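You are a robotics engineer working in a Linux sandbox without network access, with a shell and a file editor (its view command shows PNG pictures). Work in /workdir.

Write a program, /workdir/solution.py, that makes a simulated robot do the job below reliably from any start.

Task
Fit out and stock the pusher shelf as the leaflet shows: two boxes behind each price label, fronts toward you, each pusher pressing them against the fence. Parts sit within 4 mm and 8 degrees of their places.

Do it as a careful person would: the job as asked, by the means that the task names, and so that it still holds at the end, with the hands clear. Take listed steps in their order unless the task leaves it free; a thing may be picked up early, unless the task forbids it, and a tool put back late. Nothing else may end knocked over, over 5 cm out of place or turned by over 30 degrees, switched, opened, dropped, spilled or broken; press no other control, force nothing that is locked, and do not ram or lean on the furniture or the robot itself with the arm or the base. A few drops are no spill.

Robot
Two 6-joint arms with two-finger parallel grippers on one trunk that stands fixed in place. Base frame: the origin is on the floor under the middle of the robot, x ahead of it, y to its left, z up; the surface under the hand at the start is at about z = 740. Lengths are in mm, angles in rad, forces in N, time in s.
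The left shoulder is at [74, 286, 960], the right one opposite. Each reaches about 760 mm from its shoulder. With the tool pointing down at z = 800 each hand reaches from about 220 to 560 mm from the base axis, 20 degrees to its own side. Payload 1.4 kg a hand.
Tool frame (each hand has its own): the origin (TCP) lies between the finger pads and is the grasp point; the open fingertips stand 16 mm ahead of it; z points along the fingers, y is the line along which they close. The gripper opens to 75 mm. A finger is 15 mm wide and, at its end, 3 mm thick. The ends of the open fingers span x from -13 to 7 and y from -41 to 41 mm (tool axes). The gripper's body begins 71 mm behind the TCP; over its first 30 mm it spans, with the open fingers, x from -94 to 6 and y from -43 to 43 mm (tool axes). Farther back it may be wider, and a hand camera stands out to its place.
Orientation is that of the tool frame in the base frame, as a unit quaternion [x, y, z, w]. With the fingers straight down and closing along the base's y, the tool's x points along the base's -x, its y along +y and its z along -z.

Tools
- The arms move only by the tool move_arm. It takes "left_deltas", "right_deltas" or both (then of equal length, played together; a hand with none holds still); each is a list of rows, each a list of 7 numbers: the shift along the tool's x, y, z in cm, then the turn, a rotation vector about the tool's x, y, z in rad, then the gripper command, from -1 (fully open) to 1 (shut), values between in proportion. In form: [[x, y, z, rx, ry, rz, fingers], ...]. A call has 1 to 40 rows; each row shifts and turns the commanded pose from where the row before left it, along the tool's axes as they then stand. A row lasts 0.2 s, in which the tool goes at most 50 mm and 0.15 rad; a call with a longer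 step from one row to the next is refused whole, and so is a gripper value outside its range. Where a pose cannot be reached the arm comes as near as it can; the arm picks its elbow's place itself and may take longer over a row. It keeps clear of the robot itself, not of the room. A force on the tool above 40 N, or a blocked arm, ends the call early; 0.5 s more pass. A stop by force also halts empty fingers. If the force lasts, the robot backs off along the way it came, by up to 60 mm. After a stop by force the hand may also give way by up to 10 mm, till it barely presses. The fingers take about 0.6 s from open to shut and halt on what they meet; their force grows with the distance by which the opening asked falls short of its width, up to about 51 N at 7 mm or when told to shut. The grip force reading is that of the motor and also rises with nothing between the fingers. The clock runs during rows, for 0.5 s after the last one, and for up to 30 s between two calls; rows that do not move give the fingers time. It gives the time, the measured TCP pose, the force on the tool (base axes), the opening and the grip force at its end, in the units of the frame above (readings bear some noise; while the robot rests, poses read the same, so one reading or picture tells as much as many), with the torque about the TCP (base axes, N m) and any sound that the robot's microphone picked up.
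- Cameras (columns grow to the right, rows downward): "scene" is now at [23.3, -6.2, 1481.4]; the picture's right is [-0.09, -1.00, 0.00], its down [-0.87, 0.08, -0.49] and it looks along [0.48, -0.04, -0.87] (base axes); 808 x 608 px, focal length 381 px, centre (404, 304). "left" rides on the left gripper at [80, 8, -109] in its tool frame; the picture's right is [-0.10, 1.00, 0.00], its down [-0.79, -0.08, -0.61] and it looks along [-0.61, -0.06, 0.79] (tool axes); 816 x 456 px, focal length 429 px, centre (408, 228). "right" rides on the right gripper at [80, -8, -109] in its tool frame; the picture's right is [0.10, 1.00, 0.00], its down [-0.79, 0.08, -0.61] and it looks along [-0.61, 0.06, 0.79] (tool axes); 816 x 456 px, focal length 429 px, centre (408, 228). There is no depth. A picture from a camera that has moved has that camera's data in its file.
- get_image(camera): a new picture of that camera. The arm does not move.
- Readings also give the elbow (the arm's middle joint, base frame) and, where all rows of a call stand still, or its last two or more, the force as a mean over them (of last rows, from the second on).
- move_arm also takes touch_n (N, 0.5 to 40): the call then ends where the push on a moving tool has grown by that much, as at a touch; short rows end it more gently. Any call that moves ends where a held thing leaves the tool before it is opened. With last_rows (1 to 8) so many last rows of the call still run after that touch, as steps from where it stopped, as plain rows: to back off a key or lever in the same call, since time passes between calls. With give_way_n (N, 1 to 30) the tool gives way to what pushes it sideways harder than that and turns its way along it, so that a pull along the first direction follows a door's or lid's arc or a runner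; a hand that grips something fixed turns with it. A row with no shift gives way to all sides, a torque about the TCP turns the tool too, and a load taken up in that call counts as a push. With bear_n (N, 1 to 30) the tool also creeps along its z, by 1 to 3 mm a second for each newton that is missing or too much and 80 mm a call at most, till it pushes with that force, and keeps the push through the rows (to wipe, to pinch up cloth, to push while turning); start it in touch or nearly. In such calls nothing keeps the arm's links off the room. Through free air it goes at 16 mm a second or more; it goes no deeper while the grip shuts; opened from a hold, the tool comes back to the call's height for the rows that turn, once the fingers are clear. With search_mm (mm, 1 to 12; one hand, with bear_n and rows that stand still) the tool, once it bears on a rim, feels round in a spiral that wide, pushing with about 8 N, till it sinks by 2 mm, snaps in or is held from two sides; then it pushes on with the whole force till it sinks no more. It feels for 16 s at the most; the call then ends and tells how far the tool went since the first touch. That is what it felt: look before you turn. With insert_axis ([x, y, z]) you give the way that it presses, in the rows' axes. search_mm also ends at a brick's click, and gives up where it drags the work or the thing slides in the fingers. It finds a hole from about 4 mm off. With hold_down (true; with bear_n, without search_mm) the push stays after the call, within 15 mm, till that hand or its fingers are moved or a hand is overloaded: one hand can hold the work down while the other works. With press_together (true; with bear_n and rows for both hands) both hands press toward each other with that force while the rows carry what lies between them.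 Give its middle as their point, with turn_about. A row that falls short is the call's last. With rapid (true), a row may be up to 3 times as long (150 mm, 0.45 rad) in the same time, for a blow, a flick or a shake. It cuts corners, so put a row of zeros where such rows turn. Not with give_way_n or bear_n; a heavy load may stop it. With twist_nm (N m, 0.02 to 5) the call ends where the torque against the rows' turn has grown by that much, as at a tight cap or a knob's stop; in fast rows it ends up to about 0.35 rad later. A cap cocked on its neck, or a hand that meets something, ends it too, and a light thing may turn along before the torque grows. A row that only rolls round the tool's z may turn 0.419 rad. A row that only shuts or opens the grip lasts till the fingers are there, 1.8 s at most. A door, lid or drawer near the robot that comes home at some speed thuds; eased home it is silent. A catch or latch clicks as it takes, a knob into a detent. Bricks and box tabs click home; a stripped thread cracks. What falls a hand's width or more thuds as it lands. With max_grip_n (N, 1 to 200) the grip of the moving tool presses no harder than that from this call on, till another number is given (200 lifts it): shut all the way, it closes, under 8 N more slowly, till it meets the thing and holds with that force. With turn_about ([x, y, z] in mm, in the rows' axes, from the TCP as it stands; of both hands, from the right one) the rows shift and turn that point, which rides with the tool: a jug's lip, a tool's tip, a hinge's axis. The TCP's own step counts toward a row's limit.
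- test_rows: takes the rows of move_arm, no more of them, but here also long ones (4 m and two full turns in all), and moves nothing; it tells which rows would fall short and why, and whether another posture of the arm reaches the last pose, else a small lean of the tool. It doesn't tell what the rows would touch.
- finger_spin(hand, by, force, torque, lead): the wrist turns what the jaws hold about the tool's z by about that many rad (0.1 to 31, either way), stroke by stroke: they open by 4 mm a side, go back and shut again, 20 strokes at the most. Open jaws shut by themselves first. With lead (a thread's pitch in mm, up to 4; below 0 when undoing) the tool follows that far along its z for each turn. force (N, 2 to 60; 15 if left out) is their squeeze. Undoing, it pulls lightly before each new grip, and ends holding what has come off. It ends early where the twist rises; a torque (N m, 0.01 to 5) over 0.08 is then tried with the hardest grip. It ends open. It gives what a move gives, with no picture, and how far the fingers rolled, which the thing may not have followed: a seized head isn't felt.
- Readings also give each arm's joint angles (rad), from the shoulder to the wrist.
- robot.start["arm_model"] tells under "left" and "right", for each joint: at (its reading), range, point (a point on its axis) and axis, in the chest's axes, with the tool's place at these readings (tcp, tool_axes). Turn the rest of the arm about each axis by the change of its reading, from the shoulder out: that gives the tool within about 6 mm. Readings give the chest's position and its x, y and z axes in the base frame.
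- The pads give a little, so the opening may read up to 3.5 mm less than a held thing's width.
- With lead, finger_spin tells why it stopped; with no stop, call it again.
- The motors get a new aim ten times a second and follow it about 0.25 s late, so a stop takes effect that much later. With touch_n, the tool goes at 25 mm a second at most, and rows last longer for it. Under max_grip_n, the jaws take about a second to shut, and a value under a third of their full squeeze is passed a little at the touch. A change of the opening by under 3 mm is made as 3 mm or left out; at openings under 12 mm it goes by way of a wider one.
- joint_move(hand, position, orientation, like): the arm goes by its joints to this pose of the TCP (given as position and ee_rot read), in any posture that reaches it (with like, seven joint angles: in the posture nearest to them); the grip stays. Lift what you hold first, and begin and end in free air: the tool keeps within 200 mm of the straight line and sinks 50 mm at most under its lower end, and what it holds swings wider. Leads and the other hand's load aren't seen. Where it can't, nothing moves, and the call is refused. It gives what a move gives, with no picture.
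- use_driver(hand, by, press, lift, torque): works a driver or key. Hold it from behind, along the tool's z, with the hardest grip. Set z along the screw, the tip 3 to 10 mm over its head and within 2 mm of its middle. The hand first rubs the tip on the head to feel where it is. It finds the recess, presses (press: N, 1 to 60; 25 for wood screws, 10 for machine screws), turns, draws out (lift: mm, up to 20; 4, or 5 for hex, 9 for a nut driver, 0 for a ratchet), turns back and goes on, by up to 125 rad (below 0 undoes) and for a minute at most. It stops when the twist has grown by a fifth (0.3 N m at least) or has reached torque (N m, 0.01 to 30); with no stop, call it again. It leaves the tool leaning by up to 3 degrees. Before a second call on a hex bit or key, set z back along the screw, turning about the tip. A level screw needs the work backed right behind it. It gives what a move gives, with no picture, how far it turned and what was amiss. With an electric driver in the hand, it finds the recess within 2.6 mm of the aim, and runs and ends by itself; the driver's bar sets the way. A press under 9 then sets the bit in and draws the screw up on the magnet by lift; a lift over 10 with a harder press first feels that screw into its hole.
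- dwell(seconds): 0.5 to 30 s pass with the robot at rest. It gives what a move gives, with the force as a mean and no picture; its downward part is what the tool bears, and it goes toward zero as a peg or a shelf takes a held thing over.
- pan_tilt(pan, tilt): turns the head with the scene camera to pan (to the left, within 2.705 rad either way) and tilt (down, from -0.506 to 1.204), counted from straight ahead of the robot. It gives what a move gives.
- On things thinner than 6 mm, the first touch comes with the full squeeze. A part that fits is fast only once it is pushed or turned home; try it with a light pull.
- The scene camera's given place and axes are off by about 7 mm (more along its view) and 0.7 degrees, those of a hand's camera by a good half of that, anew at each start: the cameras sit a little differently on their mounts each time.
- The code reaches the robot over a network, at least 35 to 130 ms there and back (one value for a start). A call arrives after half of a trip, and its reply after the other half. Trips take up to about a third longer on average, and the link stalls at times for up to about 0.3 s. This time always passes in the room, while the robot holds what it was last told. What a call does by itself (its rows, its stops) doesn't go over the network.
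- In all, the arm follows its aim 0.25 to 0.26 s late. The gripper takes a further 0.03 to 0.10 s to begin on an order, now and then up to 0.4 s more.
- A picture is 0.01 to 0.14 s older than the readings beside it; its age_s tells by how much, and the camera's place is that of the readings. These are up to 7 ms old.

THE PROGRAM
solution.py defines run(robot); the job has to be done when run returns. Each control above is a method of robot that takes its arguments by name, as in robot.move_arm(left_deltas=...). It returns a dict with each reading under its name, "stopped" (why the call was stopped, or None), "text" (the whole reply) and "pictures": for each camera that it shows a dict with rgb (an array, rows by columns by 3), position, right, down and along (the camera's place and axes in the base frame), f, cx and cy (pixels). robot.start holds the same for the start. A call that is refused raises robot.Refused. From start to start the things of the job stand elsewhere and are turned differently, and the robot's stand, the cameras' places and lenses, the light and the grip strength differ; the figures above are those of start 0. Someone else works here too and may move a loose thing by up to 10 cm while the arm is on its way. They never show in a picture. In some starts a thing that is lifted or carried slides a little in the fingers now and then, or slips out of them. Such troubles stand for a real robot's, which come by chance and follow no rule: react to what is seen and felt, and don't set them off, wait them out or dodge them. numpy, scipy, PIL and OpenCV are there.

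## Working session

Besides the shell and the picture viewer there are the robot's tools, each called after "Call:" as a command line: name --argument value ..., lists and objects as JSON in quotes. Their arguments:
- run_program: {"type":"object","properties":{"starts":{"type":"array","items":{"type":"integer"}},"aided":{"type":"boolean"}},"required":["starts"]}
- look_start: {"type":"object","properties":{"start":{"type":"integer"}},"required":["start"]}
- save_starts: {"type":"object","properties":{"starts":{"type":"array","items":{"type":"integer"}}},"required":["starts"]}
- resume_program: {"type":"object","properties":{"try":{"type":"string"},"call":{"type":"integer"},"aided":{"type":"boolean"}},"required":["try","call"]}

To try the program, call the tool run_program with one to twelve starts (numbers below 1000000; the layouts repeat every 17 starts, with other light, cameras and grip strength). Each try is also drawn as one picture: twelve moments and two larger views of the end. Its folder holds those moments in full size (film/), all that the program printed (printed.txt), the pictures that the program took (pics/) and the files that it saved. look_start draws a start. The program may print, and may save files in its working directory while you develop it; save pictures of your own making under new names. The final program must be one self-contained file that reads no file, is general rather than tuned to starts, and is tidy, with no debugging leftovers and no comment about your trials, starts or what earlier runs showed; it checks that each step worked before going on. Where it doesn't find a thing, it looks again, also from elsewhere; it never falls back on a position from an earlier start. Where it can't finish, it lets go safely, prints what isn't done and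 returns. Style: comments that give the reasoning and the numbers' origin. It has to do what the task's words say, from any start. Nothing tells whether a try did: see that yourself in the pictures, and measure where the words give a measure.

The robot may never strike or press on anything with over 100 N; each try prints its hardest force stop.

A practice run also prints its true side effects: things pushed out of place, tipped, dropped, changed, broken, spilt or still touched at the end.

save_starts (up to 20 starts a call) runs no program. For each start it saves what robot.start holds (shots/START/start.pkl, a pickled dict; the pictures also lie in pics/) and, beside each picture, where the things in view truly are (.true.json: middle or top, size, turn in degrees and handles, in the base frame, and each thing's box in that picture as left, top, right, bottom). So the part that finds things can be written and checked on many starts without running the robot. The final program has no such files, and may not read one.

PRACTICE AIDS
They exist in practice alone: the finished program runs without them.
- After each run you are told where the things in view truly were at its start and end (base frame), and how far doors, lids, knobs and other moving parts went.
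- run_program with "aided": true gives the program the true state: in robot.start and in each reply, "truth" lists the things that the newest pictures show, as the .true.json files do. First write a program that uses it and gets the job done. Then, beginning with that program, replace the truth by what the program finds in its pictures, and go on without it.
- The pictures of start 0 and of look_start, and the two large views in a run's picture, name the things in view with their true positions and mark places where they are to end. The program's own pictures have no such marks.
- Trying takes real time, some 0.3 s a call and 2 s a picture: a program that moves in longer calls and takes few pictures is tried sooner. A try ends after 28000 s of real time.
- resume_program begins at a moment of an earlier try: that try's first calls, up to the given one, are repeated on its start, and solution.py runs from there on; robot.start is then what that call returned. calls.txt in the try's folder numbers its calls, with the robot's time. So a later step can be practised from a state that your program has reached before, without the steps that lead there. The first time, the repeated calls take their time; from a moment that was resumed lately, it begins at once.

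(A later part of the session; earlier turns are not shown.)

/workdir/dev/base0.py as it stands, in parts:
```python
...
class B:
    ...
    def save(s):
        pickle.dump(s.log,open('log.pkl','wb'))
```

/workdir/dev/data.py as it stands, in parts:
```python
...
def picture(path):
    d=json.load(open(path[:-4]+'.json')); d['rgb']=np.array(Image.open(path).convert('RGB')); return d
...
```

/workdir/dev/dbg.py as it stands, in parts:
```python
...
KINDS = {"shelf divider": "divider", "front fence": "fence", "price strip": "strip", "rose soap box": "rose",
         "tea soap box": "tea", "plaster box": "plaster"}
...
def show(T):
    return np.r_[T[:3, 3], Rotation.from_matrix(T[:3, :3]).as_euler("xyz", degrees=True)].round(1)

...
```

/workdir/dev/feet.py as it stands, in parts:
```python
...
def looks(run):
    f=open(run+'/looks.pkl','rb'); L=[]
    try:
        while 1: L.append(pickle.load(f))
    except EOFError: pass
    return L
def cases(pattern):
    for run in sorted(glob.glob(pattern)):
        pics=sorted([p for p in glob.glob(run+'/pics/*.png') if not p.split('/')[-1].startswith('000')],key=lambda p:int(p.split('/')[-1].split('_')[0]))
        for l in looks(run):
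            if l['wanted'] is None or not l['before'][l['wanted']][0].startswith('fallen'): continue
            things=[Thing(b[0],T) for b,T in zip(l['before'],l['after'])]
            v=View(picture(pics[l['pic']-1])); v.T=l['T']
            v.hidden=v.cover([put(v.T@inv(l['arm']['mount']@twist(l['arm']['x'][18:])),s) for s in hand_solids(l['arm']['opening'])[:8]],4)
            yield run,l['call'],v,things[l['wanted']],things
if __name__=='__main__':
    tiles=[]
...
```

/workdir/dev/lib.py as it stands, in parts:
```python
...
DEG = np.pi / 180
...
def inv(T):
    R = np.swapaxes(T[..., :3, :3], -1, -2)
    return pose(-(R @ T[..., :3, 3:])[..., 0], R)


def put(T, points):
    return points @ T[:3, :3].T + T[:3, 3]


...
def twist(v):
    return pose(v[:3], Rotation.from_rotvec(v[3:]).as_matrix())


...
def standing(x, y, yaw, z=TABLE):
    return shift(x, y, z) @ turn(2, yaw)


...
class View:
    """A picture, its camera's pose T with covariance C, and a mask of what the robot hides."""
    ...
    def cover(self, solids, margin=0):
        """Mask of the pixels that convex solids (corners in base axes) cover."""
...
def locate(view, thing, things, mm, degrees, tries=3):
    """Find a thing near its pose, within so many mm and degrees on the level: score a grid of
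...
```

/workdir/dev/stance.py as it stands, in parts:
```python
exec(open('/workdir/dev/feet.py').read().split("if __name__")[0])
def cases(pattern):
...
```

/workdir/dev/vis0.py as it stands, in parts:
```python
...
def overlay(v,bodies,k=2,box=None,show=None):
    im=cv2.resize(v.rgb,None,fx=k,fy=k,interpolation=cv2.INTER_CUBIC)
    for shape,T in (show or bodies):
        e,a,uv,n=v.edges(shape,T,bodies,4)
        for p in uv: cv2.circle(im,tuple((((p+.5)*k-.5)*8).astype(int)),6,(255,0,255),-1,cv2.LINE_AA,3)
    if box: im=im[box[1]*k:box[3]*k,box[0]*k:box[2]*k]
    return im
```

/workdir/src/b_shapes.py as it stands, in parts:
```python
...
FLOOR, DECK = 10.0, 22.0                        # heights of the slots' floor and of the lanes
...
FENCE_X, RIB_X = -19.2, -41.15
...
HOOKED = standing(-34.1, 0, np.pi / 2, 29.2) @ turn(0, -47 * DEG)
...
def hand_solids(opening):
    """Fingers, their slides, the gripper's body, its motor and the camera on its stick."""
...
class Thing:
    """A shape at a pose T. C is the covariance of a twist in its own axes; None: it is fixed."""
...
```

Call:
run_program --starts '[0,2,6,7,9,14]' --aided true

```text
start 0: the program ran to its end; ended at 653 s after 324 calls; force stops 0; side effects: none; picture: runs/059_start0/film.png
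truly, at the start (base frame, mm): shelf divider middle [461.0, -290.0, 773.0], turned -95.0 degrees; shelf divider middle [360.0, -353.0, 773.0], turned -80.0 degrees; shelf divider middle [430.0, -412.0, 773.0], turned -87.0 degrees; shelf divider middle [427.0, -508.0, 773.0], turned -80.0 degrees; front fence middle [381.0, -72.0, 763.0], turned -89.0 degrees; rose soap box middle [302.0, 168.0, 781.0], turned -88.0 degrees; rose soap box middle [491.0, 240.0, 781.0], turned -101.0 degrees; tea soap box middle [377.0, 250.0, 781.0], turned -82.0 degrees; tea soap box middle [641.0, 254.0, 781.0], turned 92.0 degrees; plaster box middle [431.0, 363.0, 785.0], turned -84.0 degrees; plaster box middle [555.0, 397.0, 785.0], turned -116.0 degrees; price strip middle [314.0, -143.0, 755.0], turned -95.0 degrees; left pusher middle [456.0, 50.0, 788.0], slid to -0.0 (shut 0.0, open 135.0); right pusher middle [456.0, -176.0, 788.0], slid to -0.0 (shut 0.0, open 135.0); middle pusher middle [456.0, -76.0, 788.0], slid to -0.0 (shut 0.0, open 135.0)
truly, at the end (base frame, mm): shelf divider middle [461.0, -290.0, 773.0], turned -95.0 degrees; shelf divider middle [360.0, -353.0, 773.0], turned -80.0 degrees; shelf divider middle [430.0, -412.0, 773.0], turned -87.0 degrees; shelf divider middle [427.0, -508.0, 773.0], turned -80.0 degrees; front fence middle [432.0, -55.0, 785.0], turned 89.0 degrees; rose soap box middle [302.0, 168.0, 781.0], turned -88.0 degrees; rose soap box middle [491.0, 240.0, 781.0], turned -101.0 degrees; tea soap box middle [377.0, 250.0, 781.0], turned -82.0 degrees; tea soap box middle [641.0, 254.0, 781.0], turned 92.0 degrees; plaster box middle [431.0, 363.0, 785.0], turned -84.0 degrees; plaster box middle [555.0, 397.0, 785.0], turned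 -116.0 degrees; price strip middle [314.0, -143.0, 755.0], turned -95.0 degrees
truly, parts that move: left pusher slides from 0 (shut) to 135 (open) mm: -0 at the start, -0 to -0 on the way, -0 at the end; right pusher slides from 0 (shut) to 135 (open) mm: -0 at the start, -0 to -0 on the way, -0 at the end; middle pusher slides from 0 (shut) to 135 (open) mm: -0 at the start, -0 to -0 on the way, -0 at the end
drop 119 [-48.  42.] fence: the fence has slipped out of the fingers
  -> [([-80.0, -8.0, 5.0], -90.0, 97)]
drop 226 [-27.  39.] fence: the fence has slipped out of the fingers
  -> [([-24.0, -5.0, 45.0], 89.0, 0)]
fence: the fence is not where it was
looking round: not found standing on the table: fence
given up [([-24.0, -5.0, 45.0], 89.0, 0)]
real 631 cpu 222 calls 324

start 2: the program ran to its end; ended at 799 s after 447 calls; force stops 0; side effects: none; picture: runs/059_start2/film.png
truly, at the start (base frame, mm): shelf divider middle [433.0, -164.0, 773.0], turned -87.0 degrees; shelf divider middle [300.0, -256.0, 773.0], turned -102.0 degrees; shelf divider middle [502.0, -287.0, 773.0], turned -92.0 degrees; shelf divider middle [508.0, -402.0, 773.0], turned -114.0 degrees; front fence middle [296.0, 124.0, 763.0], turned -87.0 degrees; rose soap box middle [269.0, 379.0, 781.0], turned -89.0 degrees; rose soap box middle [441.0, 330.0, 781.0], turned -83.0 degrees; tea soap box middle [359.0, 316.0, 781.0], turned -88.0 degrees; tea soap box middle [553.0, 352.0, 781.0], turned -92.0 degrees; plaster box middle [362.0, 482.0, 785.0], turned -91.0 degrees; plaster box middle [485.0, 474.0, 785.0], turned -94.0 degrees; price strip middle [235.0, -26.0, 755.0], turned -89.0 degrees; left pusher middle [406.0, 150.0, 788.0],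 slid to -0.0 (shut 0.0, open 135.0); right pusher middle [406.0, -76.0, 788.0], slid to -0.0 (shut 0.0, open 135.0); middle pusher middle [406.0, 24.0, 788.0], slid to -0.0 (shut 0.0, open 135.0)
truly, at the end (base frame, mm): shelf divider middle [433.0, -164.0, 773.0], turned -87.0 degrees; shelf divider middle [300.0, -256.0, 773.0], turned -102.0 degrees; shelf divider middle [502.0, -287.0, 773.0], turned -92.0 degrees; shelf divider middle [508.0, -402.0, 773.0], turned -114.0 degrees; front fence middle [340.0, 38.0, 763.0], turned -92.0 degrees; rose soap box middle [269.0, 379.0, 781.0], turned -89.0 degrees; rose soap box middle [441.0, 330.0, 781.0], turned -83.0 degrees; tea soap box middle [359.0, 316.0, 781.0], turned -88.0 degrees; price strip middle [235.0, -26.0, 755.0], turned -89.0 degrees; left pusher middle [406.0, 150.0, 788.0], slid to -0.0 (shut 0.0, open 135.0); middle pusher middle [406.0, 24.0, 788.0], slid to -0.0 (shut 0.0, open 135.0); right pusher middle [406.0, -76.0, 788.0], slid to -0.0 (shut 0.0, open 135.0); leaflet middle [737.0, -17.0, 873.0], turned -89.0 degrees
truly, parts that move: left pusher slides from 0 (shut) to 135 (open) mm: -0 at the start, -0 to -0 on the way, -0 at the end; right pusher slides from 0 (shut) to 135 (open) mm: -0 at the start, -0 to -0 on the way, -0 at the end; middle pusher slides from 0 (shut) to 135 (open) mm: -0 at the start, -0 to -0 on the way, -0 at the end
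drop 114 [-32.  39.] fence: the fence has slipped out of the fingers
  -> [([-49.0, -6.0, 20.0], -90.0, 144)]
drop 212 [-56.  66.] fence: the fence has slipped out of the fingers
  -> [([-101.0, -5.0, 5.0], 97.0, 97)]
drop 308 [-94.  40.] fence: the way leads out of reach
drop 358 [-67.  58.] fence: the fence has slipped out of the fingers
  -> [([-65.0, -6.0, 23.0], -92.0, 0)]
drop 405 [-35.  34.] fence: the fence has slipped out of the fingers
  -> [([-28.0, 2.0, 45.0], -90.0, 0)]
fine
real 714 cpu 256 calls 447

start 6: the program ran to its end; ended at 399 s after 184 calls; force stops 0; side effects: none; picture: runs/059_start6/film.png
truly, at the start (base frame, mm): shelf divider middle [426.0, -339.0, 773.0], turned -88.0 degrees; shelf divider middle [415.0, -406.0, 773.0], turned -91.0 degrees; shelf divider middle [501.0, -449.0, 773.0], turned -89.0 degrees; shelf divider middle [408.0, -548.0, 773.0], turned -101.0 degrees; front fence middle [371.0, -85.0, 763.0], turned -95.0 degrees; rose soap box middle [356.0, 204.0, 781.0], turned -90.0 degrees; rose soap box middle [491.0, 166.0, 781.0], turned -94.0 degrees; tea soap box middle [428.0, 206.0, 781.0], turned -90.0 degrees; tea soap box middle [596.0, 205.0, 781.0], turned 68.0 degrees; plaster box middle [435.0, 356.0, 785.0], turned -76.0 degrees; plaster box middle [621.0, 337.0, 785.0], turned -100.0 degrees; price strip middle [327.0, -62.0, 755.0], turned -90.0 degrees; right pusher middle [456.0, -226.0, 788.0], slid to -0.0 (shut 0.0, open 135.0); left pusher middle [456.0, 0.0, 788.0], slid to -0.0 (shut 0.0, open 135.0); middle pusher middle [456.0, -126.0, 788.0], slid to -0.0 (shut 0.0, open 135.0)
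truly, at the end (base frame, mm): shelf divider middle [426.0, -339.0, 773.0], turned -88.0 degrees; shelf divider middle [415.0, -406.0, 773.0], turned -91.0 degrees; shelf divider middle [501.0, -449.0, 773.0], turned -89.0 degrees; shelf divider middle [408.0, -548.0, 773.0], turned -101.0 degrees; front fence middle [430.0, -98.0, 785.0], turned -92.0 degrees; rose soap box middle [356.0, 204.0, 781.0], turned -90.0 degrees; rose soap box middle [491.0, 166.0, 781.0], turned -94.0 degrees; tea soap box middle [428.0, 206.0, 781.0], turned -90.0 degrees; tea soap box middle [596.0, 205.0, 781.0], turned 68.0 degrees; plaster box middle [435.0, 356.0, 785.0], turned -76.0 degrees; plaster box middle [621.0, 337.0, 785.0], turned -100.0 degrees; price strip middle [327.0, -62.0, 755.0], turned -90.0 degrees; right pusher middle [456.0, -226.0, 788.0], slid to -0.0 (shut 0.0, open 135.0)
truly, parts that move: right pusher slides from 0 (shut) to 135 (open) mm: -0 at the start, -0 to -0 on the way, -0 at the end; left pusher slides from 0 (shut) to 135 (open) mm: -0 at the start, -0 to -0 on the way, -0 at the end; middle pusher slides from 0 (shut) to 135 (open) mm: -0 at the start, -0 to -0 on the way, -0 at the end
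drop 106 [-29.  34.] fence: the fence has slipped out of the fingers
  -> [([-26.0, 2.0, 45.0], -92.0, 0)]
looking round: not found standing on the table: fence
given up [([-26.0, 2.0, 45.0], -92.0, 0)]
real 385 cpu 117 calls 184

start 7: the program ran to its end; ended at 712 s after 429 calls; force stops 0; side effects: none; picture: runs/059_start7/film.png
truly, at the start (base frame, mm): shelf divider middle [576.0, -231.0, 773.0], turned -79.0 degrees; shelf divider middle [571.0, -309.0, 773.0], turned -94.0 degrees; shelf divider middle [472.0, -359.0, 773.0], turned -92.0 degrees; shelf divider middle [530.0, -443.0, 773.0], turned -66.0 degrees; front fence middle [426.0, -33.0, 763.0], turned -92.0 degrees; rose soap box middle [359.0, 276.0, 781.0], turned -76.0 degrees; rose soap box middle [536.0, 297.0, 781.0], turned -83.0 degrees; tea soap box middle [445.0, 286.0, 781.0], turned -80.0 degrees; tea soap box middle [709.0, 312.0, 781.0], turned -117.0 degrees; plaster box middle [399.0, 421.0, 785.0], turned -89.0 degrees; plaster box middle [579.0, 429.0, 785.0], turned -95.0 degrees; price strip middle [337.0, -26.0, 755.0], turned 87.0 degrees; right pusher middle [506.0, -126.0, 788.0], slid to -0.0 (shut 0.0, open 135.0); middle pusher middle [506.0, -26.0, 788.0], slid to -0.0 (shut 0.0, open 135.0); left pusher middle [506.0, 100.0, 788.0], slid to -0.0 (shut 0.0, open 135.0)
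truly, at the end (base frame, mm): shelf divider middle [576.0, -231.0, 773.0], turned -79.0 degrees; shelf divider middle [571.0, -309.0, 773.0], turned -94.0 degrees; shelf divider middle [472.0, -359.0, 773.0], turned -92.0 degrees; shelf divider middle [530.0, -443.0, 773.0], turned -66.0 degrees; front fence middle [451.0, 2.0, 763.0], turned 90.0 degrees; rose soap box middle [359.0, 276.0, 781.0], turned -76.0 degrees; rose soap box middle [536.0, 297.0, 781.0], turned -83.0 degrees; tea soap box middle [709.0, 312.0, 781.0], turned -117.0 degrees; plaster box middle [399.0, 421.0, 785.0], turned -89.0 degrees; plaster box middle [579.0, 429.0, 785.0], turned -95.0 degrees; price strip middle [337.0, -26.0, 755.0], turned 87.0 degrees; left pusher middle [506.0, 100.0, 788.0], slid to -0.0 (shut 0.0, open 135.0); middle pusher middle [506.0, -26.0, 788.0], slid to -0.0 (shut 0.0, open 135.0); right pusher middle [506.0, -126.0, 788.0], slid to -0.0 (shut 0.0, open 135.0)
truly, parts that move: right pusher slides from 0 (shut) to 135 (open) mm: -0 at the start, -0 to -0 on the way, -0 at the end; middle pusher slides from 0 (shut) to 135 (open) mm: -0 at the start, -0 to -0 on the way, -0 at the end; left pusher slides from 0 (shut) to 135 (open) mm: -0 at the start, -0 to -0 on the way, -0 at the end
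drop 115 [-35.  65.] fence: the fence has slipped out of the fingers
  -> [([-88.0, -3.0, 5.0], -90.0, 97)]
drop 211 [-27.  35.] fence: the fence has slipped out of the fingers
  -> [([-28.0, -6.0, 45.0], -92.0, 0)]
drop 256 [-94.  40.] fence: the fence has slipped out of the fingers
  -> [([-95.0, -1.0, 23.0], -90.0, 0)]
drop 293 [-28.  38.] fence: the fence has slipped out of the fingers
  -> [([-49.0, 0.0, 20.0], -90.0, 144)]
drop 385 [-56.  64.] fence: the fence has slipped out of the fingers
  -> [([-56.0, 2.0, 23.0], 90.0, 0)]
fine
real 663 cpu 226 calls 429

start 9: the program ran to its end; ended at 515 s after 255 calls; force stops 0; side effects: none; picture: runs/059_start9/film.png
truly, at the start (base frame, mm): shelf divider middle [435.0, -228.0, 773.0], turned -98.0 degrees; shelf divider middle [441.0, -289.0, 773.0], turned -91.0 degrees; shelf divider middle [342.0, -354.0, 773.0], turned -99.0 degrees; shelf divider middle [450.0, -465.0, 773.0], turned -122.0 degrees; front fence middle [316.0, -29.0, 763.0], turned -90.0 degrees; rose soap box middle [271.0, 301.0, 781.0], turned -94.0 degrees; rose soap box middle [443.0, 293.0, 781.0], turned 120.0 degrees; tea soap box middle [346.0, 292.0, 781.0], turned 94.0 degrees; tea soap box middle [600.0, 311.0, 781.0], turned -75.0 degrees; plaster box middle [290.0, 445.0, 785.0], turned -90.0 degrees; plaster box middle [571.0, 448.0, 785.0], turned -55.0 degrees; price strip middle [239.0, -61.0, 755.0], turned 86.0 degrees; right pusher middle [406.0, -126.0, 788.0], slid to -0.0 (shut 0.0, open 135.0); middle pusher middle [406.0, -26.0, 788.0], slid to -0.0 (shut 0.0, open 135.0); left pusher middle [406.0, 100.0, 788.0], slid to -0.0 (shut 0.0, open 135.0)
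truly, at the end (base frame, mm): shelf divider middle [435.0, -228.0, 773.0], turned -98.0 degrees; shelf divider middle [441.0, -289.0, 773.0], turned -91.0 degrees; shelf divider middle [342.0, -354.0, 773.0], turned -99.0 degrees; shelf divider middle [450.0, -465.0, 773.0], turned -122.0 degrees; front fence middle [389.0, -1.0, 783.0], turned -90.0 degrees; rose soap box middle [271.0, 301.0, 781.0], turned -94.0 degrees; rose soap box middle [443.0, 293.0, 781.0], turned 120.0 degrees; tea soap box middle [346.0, 292.0, 781.0], turned 94.0 degrees; tea soap box middle [600.0, 311.0, 781.0], turned -75.0 degrees; plaster box middle [290.0, 445.0, 785.0], turned -90.0 degrees; plaster box middle [571.0, 448.0, 785.0], turned -55.0 degrees; price strip middle [239.0, -61.0, 755.0], turned 86.0 degrees
truly, parts that move: right pusher slides from 0 (shut) to 135 (open) mm: -0 at the start, -0 to -0 on the way, -0 at the end; middle pusher slides from 0 (shut) to 135 (open) mm: -0 at the start, -0 to -0 on the way, -0 at the end; left pusher slides from 0 (shut) to 135 (open) mm: -0 at the start, -0 to -0 on the way, -0 at the end
fence: the fence has slipped out of the fingers
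drop 143 [-26.  40.] fence: the fence has slipped out of the fingers
  -> [([-17.0, -1.0, 43.0], -90.0, 14)]
fence: no room to stand the fence up
fence: the fence is not where it was
looking round: not found standing on the table: fence
given up [([-17.0, -1.0, 43.0], -90.0, 14)]
real 539 cpu 188 calls 255

start 14: the program ran to its end; ended at 890 s after 508 calls; force stops 0; side effects: none; picture: runs/059_start14/film.png
truly, at the start (base frame, mm): shelf divider middle [436.0, -138.0, 773.0], turned -87.0 degrees; shelf divider middle [428.0, -197.0, 773.0], turned -76.0 degrees; shelf divider middle [395.0, -262.0, 773.0], turned -94.0 degrees; shelf divider middle [448.0, -340.0, 773.0], turned -114.0 degrees; front fence middle [367.0, 89.0, 763.0], turned -94.0 degrees; rose soap box middle [356.0, 361.0, 781.0], turned -95.0 degrees; rose soap box middle [497.0, 391.0, 781.0], turned -86.0 degrees; tea soap box middle [420.0, 367.0, 781.0], turned -90.0 degrees; tea soap box middle [663.0, 441.0, 781.0], turned 104.0 degrees; plaster box middle [420.0, 527.0, 785.0], turned 150.0 degrees; plaster box middle [519.0, 520.0, 785.0], turned -117.0 degrees; price strip middle [286.0, 44.0, 755.0], turned 91.0 degrees; right pusher middle [456.0, -26.0, 788.0], slid to -0.0 (shut 0.0, open 135.0); middle pusher middle [456.0, 74.0, 788.0], slid to -0.0 (shut 0.0, open 135.0); left pusher middle [456.0, 200.0, 788.0], slid to -0.0 (shut 0.0, open 135.0)
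truly, at the end (base frame, mm): shelf divider middle [436.0, -138.0, 773.0], turned -87.0 degrees; shelf divider middle [428.0, -197.0, 773.0], turned -76.0 degrees; shelf divider middle [395.0, -262.0, 773.0], turned -94.0 degrees; shelf divider middle [448.0, -340.0, 773.0], turned -114.0 degrees; front fence middle [428.0, 96.0, 773.0], turned 90.0 degrees; rose soap box middle [356.0, 361.0, 781.0], turned -95.0 degrees; rose soap box middle [497.0, 391.0, 781.0], turned -86.0 degrees; tea soap box middle [420.0, 367.0, 781.0], turned -90.0 degrees; tea soap box middle [663.0, 441.0, 781.0], turned 104.0 degrees; plaster box middle [420.0, 527.0, 785.0], turned 150.0 degrees; plaster box middle [519.0, 520.0, 785.0], turned -117.0 degrees; price strip middle [286.0, 44.0, 755.0], turned 91.0 degrees; left pusher middle [456.0, 200.0, 788.0], slid to -0.0 (shut 0.0, open 135.0)
truly, parts that move: right pusher slides from 0 (shut) to 135 (open) mm: -0 at the start, -0 to -0 on the way, -0 at the end; middle pusher slides from 0 (shut) to 135 (open) mm: -0 at the start, -0 to -0 on the way, -0 at the end; left pusher slides from 0 (shut) to 135 (open) mm: -0 at the start, -0 to -0 on the way, -0 at the end
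drop 120 [-29.  38.] fence: the fence has slipped out of the fingers
  -> [([-49.0, 2.0, 20.0], 90.0, 144)]
drop 217 [-50.  55.] fence: the fence has slipped out of the fingers
  -> [([-80.0, -1.0, 5.0], 90.0, 97)]
drop 305 [-94.  40.] fence: the fence has slipped out of the fingers
  -> [([-118.0, -2.0, 5.0], -89.0, 97)]
drop 397 [-33.  31.] fence: the fence has slipped out of the fingers
  -> [([-25.0, -2.0, 45.0], 90.0, 0)]
drop 432 [-36.  52.] fence: the fence has slipped out of the fingers
  -> [([-28.0, -4.0, 33.0], 90.0, 156)]
looking round: not found standing on the table: fence
given up [([-28.0, -4.0, 33.0], 90.0, 156)]
real 715 cpu 227 calls 508
```

```bash
cd /workdir; for r in 059_start6:106 059_start0:226 059_start9:143; do echo == $r; awk -v a=${r#*:} '{n=substr($1,2)+0} n>=a && n<a+48' runs/${r%:*}/log.txt | grep -v "rss\|survey\|RESTING" | sed -E 's/ (pu|di|ro|te|pl|st)0\.[0-9]+\/[0-9]+//g; s/corr \[[^]]*\]//' | cut -c1-200 | head -24; done
```

```text
== 059_start6:106
[116 222]    found fence 0.1 True
[116 222]    or fence 0.1
[116 222]   OFF fence None true-est [ 3.4  2.8 22. ] dyaw -0.5 tilt 0 (est 0)
[120 235]   look r sh0.41/704 fe0.26/392  true-est [ 5.3 26.5 22. ] dyaw -3.1 tilt 0 (est 0) w=20.1
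[123 244]   look r sh0.33/669 fe0.25/479  true-est [ 4.5 25.9 22. ] dyaw -5.7 tilt 0 (est 0) w=20.1
[126 253]   look r sh0.42/434 fe0.24/571  true-est [ 2.7 18.2 22. ] dyaw -2.3 tilt 0 (est 0) w=20.1
[126 253]    NOT THERE fence [ 414.4 -104.2  740.     0.     0.   -90.3]
[129 264]   look r sh0.46/755   w=20.1
[129 264]    found fence 0.14 False
[129 264]    or fence 0.14
[132 269]   look r sh0.42/550   w=20.1
[132 269]    found fence 0.0 False
[132 269]    or fallen fence 0.17
[137 285]   look l sh0.52/664   w=74.9
[137 285]    found fence 0.0 False
[137 285]    or fallen fence 0.14
[142 300]   look r sh0.47/1170   w=20.1
[142 300]    found fence 0.14 False
[142 300]    or fallen fence 0.21
[148 315]   look l sh0.65/206   w=74.9
[148 315]    found fence 0.0 False
[148 315]    or None 0.0
[153 326]   look r   w=20.1
[153 326]    found fence 0.13 False
== 059_start0:226
[236 421]    found fence 0.11 True
[236 421]    or fence 0.11
[236 421]   OFF tea None true-est [ 5.6 -2.5  0. ] dyaw -0.1 tilt 0 (est 0)
[236 421]   OFF fence None true-est [ 1.   2.9 22. ] dyaw -2.2 tilt 0 (est 0)
[239 434]   look r sh0.42/624 fe0.33/385  true-est [ 5.  18.9 22. ] dyaw -1.2 tilt 0 (est 0) w=20.1
[242 442]   look r sh0.37/699 fe0.24/532  true-est [16. 20. 22.] dyaw -0.3 tilt 0 (est 0) w=20.1
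[245 453]   look r sh0.45/531 fe0.37/522  true-est [19.9 21.2 22. ] dyaw -1.1 tilt 0 (est 0) w=20.1
[245 453] STEP fence
[245 453] leg right fence [419.4 -32.8 740.    0.    0.  -89.2] [-30.   0.  44. 180.  20.  -0.] 0 goal [445.6 -47.4 750.    0.   -0.  -89.3]
[249 466]   look r sh0.49/727 fe0.17/234  true-est [19.9 21.2 22. ] dyaw -1.1 tilt 0 (est 0) w=30.0
[255 477]    found fence 0.1 True
[255 477]    or fence 0.1
[255 477]   OFF tea None true-est [ 5.3 -1.2  0. ] dyaw -0.2 tilt 0 (est 0)
[255 477]   OFF fence None true-est [19.9 21.2 22. ] dyaw -1.1 tilt 0 (est 0)
[258 492]   look r sh0.41/514 fe0.32/373  true-est [ 5.3 19.2 22. ] dyaw -1.0 tilt 0 (est 0) w=39.9
[262 502]   look r sh0.46/416 fe0.25/521  true-est [11.1 18.2 22. ] dyaw -1.4 tilt 0 (est 0) w=39.9
[265 514]   look r sh0.35/600 fe0.27/493  true-est [15.4 17.7 22. ] dyaw -0.5 tilt 0 (est 0) w=39.9
[265 514]    NOT THERE fence [423.1 -37.1 740.    0.    0.  -89.8]
[268 526]   look r sh0.43/694   w=39.9
[268 526]    found fence 0.06 False
[268 526]    or fallen fence 0.1
[271 534]   look r sh0.47/845   w=39.9
[271 534]    found fence 0.06 False
[271 534]    or fallen fence 0.12
== 059_start9:143
[153 276]    found fence 0.1 True
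[153 276]    or fence 0.1
[153 276] TILTED {'name': 'front fence', 'centre': [389.0, -1.0, 783.0], 'size': [340.0, 12.0, 46.0], 'yaw': -90.0, 'tilt': 14, 'foot_top_z': [760.0, 807.0]}
[153 276]   OFF fence None true-est [-2.5  8.8 20. ] dyaw -0.8 tilt 14 (est 0)
[156 290]   look l sh0.50/699 fe0.35/411  true-est [-3.9 32.4 20. ] dyaw 0.0 tilt 14 (est 0) w=75.0
[159 299]   look l sh0.52/975 fe0.31/352  true-est [-1.7 19.4 20. ] dyaw 0.1 tilt 14 (est 0) w=75.0
[162 308]   look l sh0.54/982 fe0.33/265  true-est [-4.3 13.6 20. ] dyaw 0.0 tilt 14 (est 0) w=75.0
[162 308]    stance fence 0.33 265 fallen fence [403.5   2.2 740.   -0.    0.   89.9] 0.53 231
[162 308] STEP fence
[168 320]    found fence 0.0 False
[168 320]    or fallen fence 0.1
[168 320] TILTED {'name': 'front fence', 'centre': [389.0, -1.0, 783.0], 'size': [340.0, 12.0, 46.0], 'yaw': -90.0, 'tilt': 14, 'foot_top_z': [760.0, 807.0]}
[168 320]   OFF fallen fence None true-est [ 2.2 -8.2 36.3] dyaw -0.0 tilt 14 (est 0)
[171 331]   look l sh0.57/880 fa0.31/384  true-est [ -4.2 -10.4  26.3] dyaw -0.1 tilt 14 (est 0) w=75.0
[175 339]   look l sh0.59/957 fa0.42/398  true-est [-0.7 -9.  26.3] dyaw -0.1 tilt 14 (est 0) w=75.0
[175 339]    stance fallen fence 0.42 398 fence [396.    4.6 762.   -0.    0.  -90.1] 0.48 443
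[175 339] STEP fence
[175 339] leg right fence [396.    4.6 762.   -0.    0.  -90.1] [-20.   0.  44. 180.  10.  -0.] 0 goal [392.9   5.4 750.    0.    0.  -90.1]
[181 354]   look r sh0.53/786 fe0.33/190  true-est [ 0.2 -1.  -2. ] dyaw -0.0 tilt 14 (est 0) w=30.0
[184 357]   look r sh0.52/821 fe0.26/333  true-est [ 0.2 -1.  -2. ] dyaw -0.0 tilt 14 (est 0) w=30.0
[190 369] TILTED {'name': 'front fence', 'centre': [389.0, -1.0, 783.0], 'size': [340.0, 12.0, 46.0], 'yaw': -90.0, 'tilt': 14, 'foot_top_z': [760.0, 807.0]}
```

```bash
cd /workdir; cat > dev/stance2.py <<'E'
exec(open('/workdir/dev/feet.py').read().split("def cases")[0])
def cases(pattern):
    for run in sorted(glob.glob(pattern)):
        pics=sorted([p for p in glob.glob(run+'/pics/*.png') if not p.split('/')[-1].startswith('000')],key=lambda p:int(p.split('/')[-1].split('_')[0]))
        for l in looks(run):
            if l['wanted'] is None or not l['before'][l['wanted']][0].endswith('fence') or l['reach']!=25 or l['before'][l['wanted']][2]: continue
            things=[Thing(b[0],T) for b,T in zip(l['before'],l['after'])]
            v=View(picture(pics[l['pic']-1])); v.T=l['T']; v.C=l['C']
            v.hidden=v.cover([put(v.T@inv(l['arm']['mount']@twist(l['arm']['x'][18:])),s) for s in hand_solids(l['arm']['opening'])[:8]],4)
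            yield run,l,v,things[l['wanted']],things
if __name__=='__main__':
  ims=[]
  for run,l,v,t,things in cases(sys.argv[1]):
    shelf=things[0]; others=[u for u in things if u is not t]
    tr=[u for u in l['truth'] or [] if KINDS.get(u['name'])=='fence']
    if not tr: continue
    tr=tr[0]; c=put(inv(l['frame']@shelf.T),np.array(tr['centre']))
    if c[2]<30 and tr['tilt']<100: continue
    wall=shelf.T@standing(-27,0,-np.pi/2,DECK); seat=shelf.T@standing(FENCE_X,0,-np.pi/2,DECK)
    out=[]
    for kind,T,mm in [("fence",seat,12),("fence",wall,12),("fallen fence",shelf.T@HOOKED,12),("fence",shelf.T@standing(c[0],c[1],tr['yaw']*DEG,DECK),3)]:
        r=Thing(kind,T); m,n=locate(v,r,others+[r],mm,mm/4.8)
        d=show(inv(shelf.T)@r.T)
        out.append(f"{m:.2f}/{n:3d}({d[0]:3.0f},{d[1]:3.0f},{d[5]:3.0f})")
    print(run[-9:],l['call'],*out,c.round(),tr['yaw'],tr['tilt'])
    if tr['tilt']==0 and len(ims)<6: ims.append(overlay(v,[shelf,r],others+[r],k=1))
  Image.fromarray(np.vstack([np.hstack(ims[k:k+2]) for k in range(0,6,2)])).save('pics/a.png')
E
OMP_NUM_THREADS=1 python3 dev/stance2.py 'runs/05[89]_*'
```

```text
58_start0 138 0.20/419(-24, -8,-90) 0.19/419(-24,  1,-90) 0.50/334(-34, -1, 90) 0.11/446(-47, -1,-90) [-49.  -1.  20.] -90.0 144
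58_start0 141 0.19/532(-24,  3,-90) 0.22/536(-26,  3,-89) 0.55/430(-34, -1, 90) 0.14/584(-47, -0,-90) [-49.  -1.  20.] -90.0 144
58_start0 144 0.19/515(-28,  3,-90) 0.18/513(-28, -7,-90) 0.59/293(-34, -1, 90) 0.18/570(-47, -2,-90) [-49.  -1.  20.] -90.0 144
8_start13 123 0.37/398(-18,  8,-90) 0.29/398(-18, -6,-90) 0.62/328(-34,  2, 90) 0.19/440(-47,  2,-90) [-49.   2.  20.] -90.0 144
8_start13 126 0.28/554(-32,  5,-90) 0.16/512(-36, -3,-89) 0.57/439(-34,  2, 90) 0.11/578(-48,  1,-90) [-49.   2.  20.] -90.0 144
8_start13 135 0.38/427(-16,  7,-90) 0.37/427(-16,  7,-90) 0.61/363(-34,  2, 90) 0.16/465(-47,  2,-90) [-49.   2.  20.] -90.0 144
58_start2 134 0.31/382(-17,  4,-90) 0.31/381(-17,  4,-90) 0.61/330(-34,  0, 90) 0.19/441(-52,  0,-90) [-49.   0.  20.] -90.0 144
58_start2 137 0.22/520(-25, -3,-90) 0.22/520(-25, -3,-90) 0.66/403(-35,  0, 90) 0.14/544(-47,  0,-90) [-49.   0.  20.] -90.0 144
58_start2 140 0.20/426(-30,  4,-90) 0.23/355(-35, -5,-90) 0.65/336(-35,  0, 90) 0.19/437(-46, -1,-90) [-49.   0.  20.] -90.0 144
58_start2 156 0.25/408(-16,  2,-90) 0.28/407(-16, -2,-90) 0.61/344(-34,  0, 90) 0.26/439(-47, -2,-90) [-49.   0.  20.] -90.0 144
58_start2 159 0.28/506(-19, -3,-90) 0.25/507(-19, -3,-90) 0.68/413(-35,  0, 90) 0.19/575(-51, -2,-90) [-49.   0.  20.] -90.0 144
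58_start2 162 0.20/531(-17, -7,-90) 0.27/532(-18, -6,-90) 0.60/366(-34,  0, 90) 0.21/551(-46, -0,-90) [-49.   0.  20.] -90.0 144
58_start6 126 0.48/435(-27,  3,-91) 0.48/435(-27,  3,-91) 0.29/328(-34,  1, 90) 0.48/435(-27,  3,-91) [-27.   3.  45.] -91.0 0
58_start7 130 0.28/375(-18,  7,-90) 0.27/375(-18,  7,-90) 0.56/323(-34, -5, 90) 0.14/428(-47, -5,-90) [-49.  -5.  20.] -90.0 144
58_start7 133 0.29/501(-17, -7,-90) 0.28/501(-17, -7,-90) 0.59/424(-34, -5, 90) 0.25/581(-52, -3,-90) [-49.  -5.  20.] -90.0 144
58_start7 152 0.27/411(-15,  4,-90) 0.25/412(-15, -6,-90) 0.56/348(-34, -5, 90) 0.17/448(-46, -5,-90) [-49.  -5.  20.] -90.0 144
58_start7 155 0.20/534(-29,  0,-90) 0.17/485(-29,  0,-90) 0.63/368(-34, -5, 90) 0.15/575(-47, -4,-90) [-49.  -5.  20.] -90.0 144
58_start7 159 0.28/504(-17,  4,-90) 0.27/510(-17, -2,-90) 0.59/426(-34, -5, 90) 0.19/583(-50, -3,-90) [-49.  -5.  20.] -90.0 144
58_start9 159 0.47/397(-28, -2,-88) 0.45/397(-28, -2,-88) 0.30/335(-33, -0, 90) 0.48/396(-28, -2,-88) [-27.  -2.  45.] -88.0 0
58_start9 162 0.53/533(-28, -2,-88) 0.51/533(-28, -2,-88) 0.29/417(-33,  5, 90) 0.54/533(-28, -2,-88) [-27.  -2.  45.] -88.0 0
59_start0 239 0.41/429(-25, -5,-91) 0.41/429(-25, -4,-91) 0.31/334(-33,  0, 90) 0.40/429(-25, -4, 89) [-24.  -5.  45.] 89.0 0
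59_start0 242 0.40/543(-24, -4,-91) 0.40/544(-24, -4,-91) 0.20/437(-32, -5, 90) 0.40/543(-24, -4, 89) [-24.  -5.  45.] 89.0 0
59_start0 245 0.36/531(-25, -5,-90) 0.36/531(-26, -5,-90) 0.26/349(-35,  2, 90) 0.36/533(-25, -5, 89) [-24.  -5.  45.] 89.0 0
59_start0 258 0.42/394(-24, -4,-91) 0.42/394(-25, -4,-91) 0.26/336(-33,  1, 90) 0.41/394(-24, -4, 89) [-24.  -5.  45.] 89.0 0
59_start0 262 0.39/478(-26, -5,-91) 0.38/478(-26, -5,-91) 0.21/300(-34,  1, 90) 0.39/478(-26, -5, 89) [-24.  -5.  45.] 89.0 0
59_start0 265 0.41/518(-25, -4,-91) 0.41/518(-25, -4,-91) 0.20/397(-34, -4, 90) 0.42/518(-24, -4, 89) [-24.  -5.  45.] 89.0 0
9_start14 134 0.29/416(-18,  5,-90) 0.30/417(-18, -4,-90) 0.62/330(-34,  2, 90) 0.16/453(-51,  2, 90) [-49.   2.  20.] 90.0 144
9_start14 411 0.50/423(-26, -1,-90) 0.49/423(-26, -1,-90) 0.32/343(-33,  1, 90) 0.50/423(-26, -1, 90) [-25.  -2.  45.] 90.0 0
9_start14 446 0.23/356(-32, -0,-89) 0.24/356(-34,  3,-90) 0.34/342(-28, -3, 90) 0.24/423(-29, -4, 90) [-28.  -4.  33.] 90.0 156
9_start14 449 0.16/454(-11,  6,-90) 0.40/529(-41, -7,-90) 0.25/291(-28, -9, 90) 0.24/503(-28, -4, 90) [-28.  -4.  33.] 90.0 156
9_start14 452 0.28/437(-31, -4,-90) 0.27/443(-35, -5,-90) 0.36/417(-28, -6, 90) 0.27/437(-31, -4, 90) [-28.  -4.  33.] 90.0 156
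59_start2 128 0.32/384(-17,  2,-90) 0.30/382(-18, -5,-90) 0.62/326(-34, -6, 90) 0.25/442(-52, -7,-90) [-49.  -6.  20.] -90.0 144
59_start2 418 0.48/418(-30,  1,-90) 0.48/418(-30,  1,-90) 0.32/330(-33,  2, 90) 0.49/417(-30,  2,-90) [-28.   2.  45.] -90.0 0
59_start6 120 0.45/419(-27,  2,-92) 0.44/419(-27,  2,-92) 0.26/322(-40, -3, 90) 0.46/418(-27,  2,-92) [-26.   2.  45.] -92.0 0
59_start6 123 0.38/497(-27,  1,-92) 0.36/497(-27,  1,-92) 0.26/376(-36, -3, 89) 0.39/498(-26,  2,-92) [-26.   2.  45.] -92.0 0
59_start6 126 0.43/488(-27,  2,-92) 0.41/487(-27,  2,-92) 0.22/307(-34, -4, 90) 0.45/488(-27,  2,-92) [-26.   2.  45.] -92.0 0
59_start7 225 0.47/398(-29, -6,-92) 0.45/398(-29, -6,-92) 0.28/325(-35, -3, 89) 0.49/398(-29, -6,-92) [-28.  -6.  45.] -92.0 0
59_start7 229 0.43/499(-28, -5,-92) 0.37/490(-30, -7,-92) 0.25/362(-37, -1, 89) 0.45/500(-28, -5,-92) [-28.  -6.  45.] -92.0 0
59_start7 232 0.50/513(-29, -5,-92) 0.48/513(-29, -5,-92) 0.23/436(-35, -5, 89) 0.49/513(-29, -5,-92) [-28.  -6.  45.] -92.0 0
59_start7 306 0.28/410(-18, -4,-90) 0.26/410(-18,  1,-90) 0.64/335(-35,  0, 90) 0.13/459(-47,  0,-90) [-49.  -0.  20.] -90.0 144
59_start9 156 0.34/402(-16,  1,-90) 0.32/402(-16,  1,-90) 0.30/326(-40,  3, 90) 0.32/401(-16, -1,-90) [-17.  -1.  43.] -90.0 14
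59_start9 159 0.31/532(-16, -1,-90) 0.30/532(-16, -1,-90) 0.27/423(-31,  2, 90) 0.32/532(-16, -1,-90) [-17.  -1.  43.] -90.0 14
59_start9 162 0.39/432(-14,  0,-90) 0.27/454(-36,  5,-90) 0.28/357(-31, -1, 90) 0.38/432(-14,  0,-90) [-17.  -1.  43.] -90.0 14
59_start9 171 0.32/441(-16, -0,-90) 0.31/442(-16,  0,-90) 0.29/373(-30,  3, 90) 0.30/441(-16, -0,-90) [-17.  -1.  43.] -90.0 14
59_start9 175 0.48/443(-16, -1,-90) 0.47/443(-16, -1,-90) 0.35/367(-31, -1, 90) 0.49/443(-16, -1,-90) [-17.  -1.  43.] -90.0 14
59_start9 193 0.30/420(-21, -1,-90) 0.32/415(-15, -1,-90) 0.34/305(-30, -0, 90) 0.31/415(-15, -1,-90) [-17.  -1.  43.] -90.0 14
59_start9 196 0.30/542(-16, -1,-90) 0.30/542(-16, -1,-90) 0.52/302(-30,  8, 90) 0.30/542(-16, -1,-90) [-17.  -1.  43.] -90.0 14
59_start9 199 0.30/530(-14,  2,-90) 0.15/396(-36, -0,-90) 0.37/322(-31, -8, 90) 0.23/532(-16, -2,-90) [-17.  -1.  43.] -90.0 14
```

View /workdir/pics/a.png

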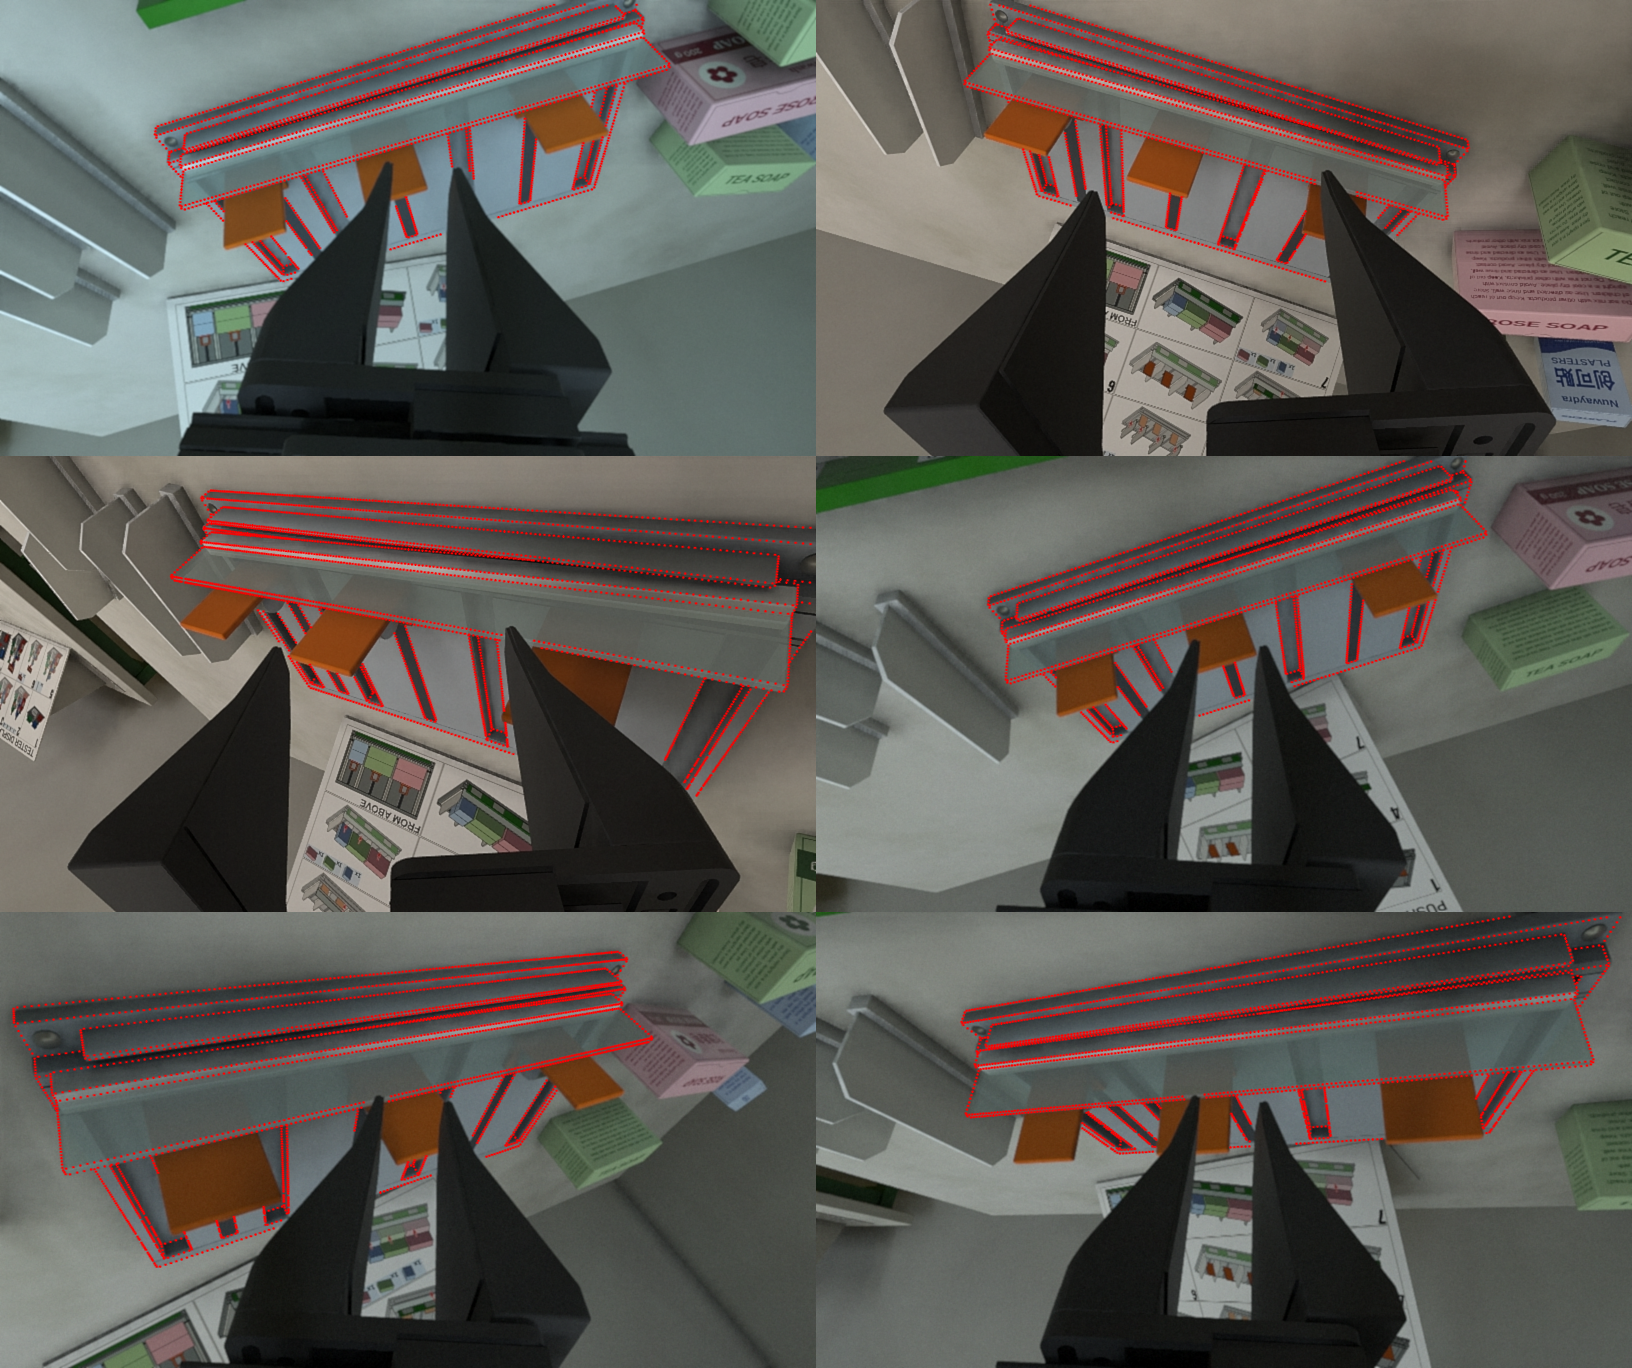

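```bash
cd /workdir && ls && ls bak | tail -20 && wc -l src/*.py && cat dev/build.sh
```

```text
bak
dev
pics
runs
shots
solution.py
src
start0
003_r019
004_r020
005_r021
006_r022
007_r023
008_r024
009_r025
010_r027
011_r036
013_rescue_wip
014_r042
015_r043
017_r045
019_r049
022_r054
solution_r037.py
solution_r044.py
solution_r045.py
solution_r049.py
solution_r054.py
   154 src/a_geometry.py
   159 src/b_shapes.py
   290 src/c_vision.py
   245 src/d_arm.py
   472 src/e_planning.py
   362 src/f_finding.py
   653 src/g_job.py
  2335 total
#!/bin/bash
# usage: build.sh [extra files]  -> solution.py ; always refreshes dev/lib.py
cd /workdir
cat src/[a-z]_*.py > dev/lib.py
if [ -n "$1" ]; then cat dev/lib.py dev/dbg.py "$@" > solution.py; else grep -v '^ *note(' dev/lib.py > solution.py; fi
python3 -m py_compile solution.py && rm -rf __pycache__
```

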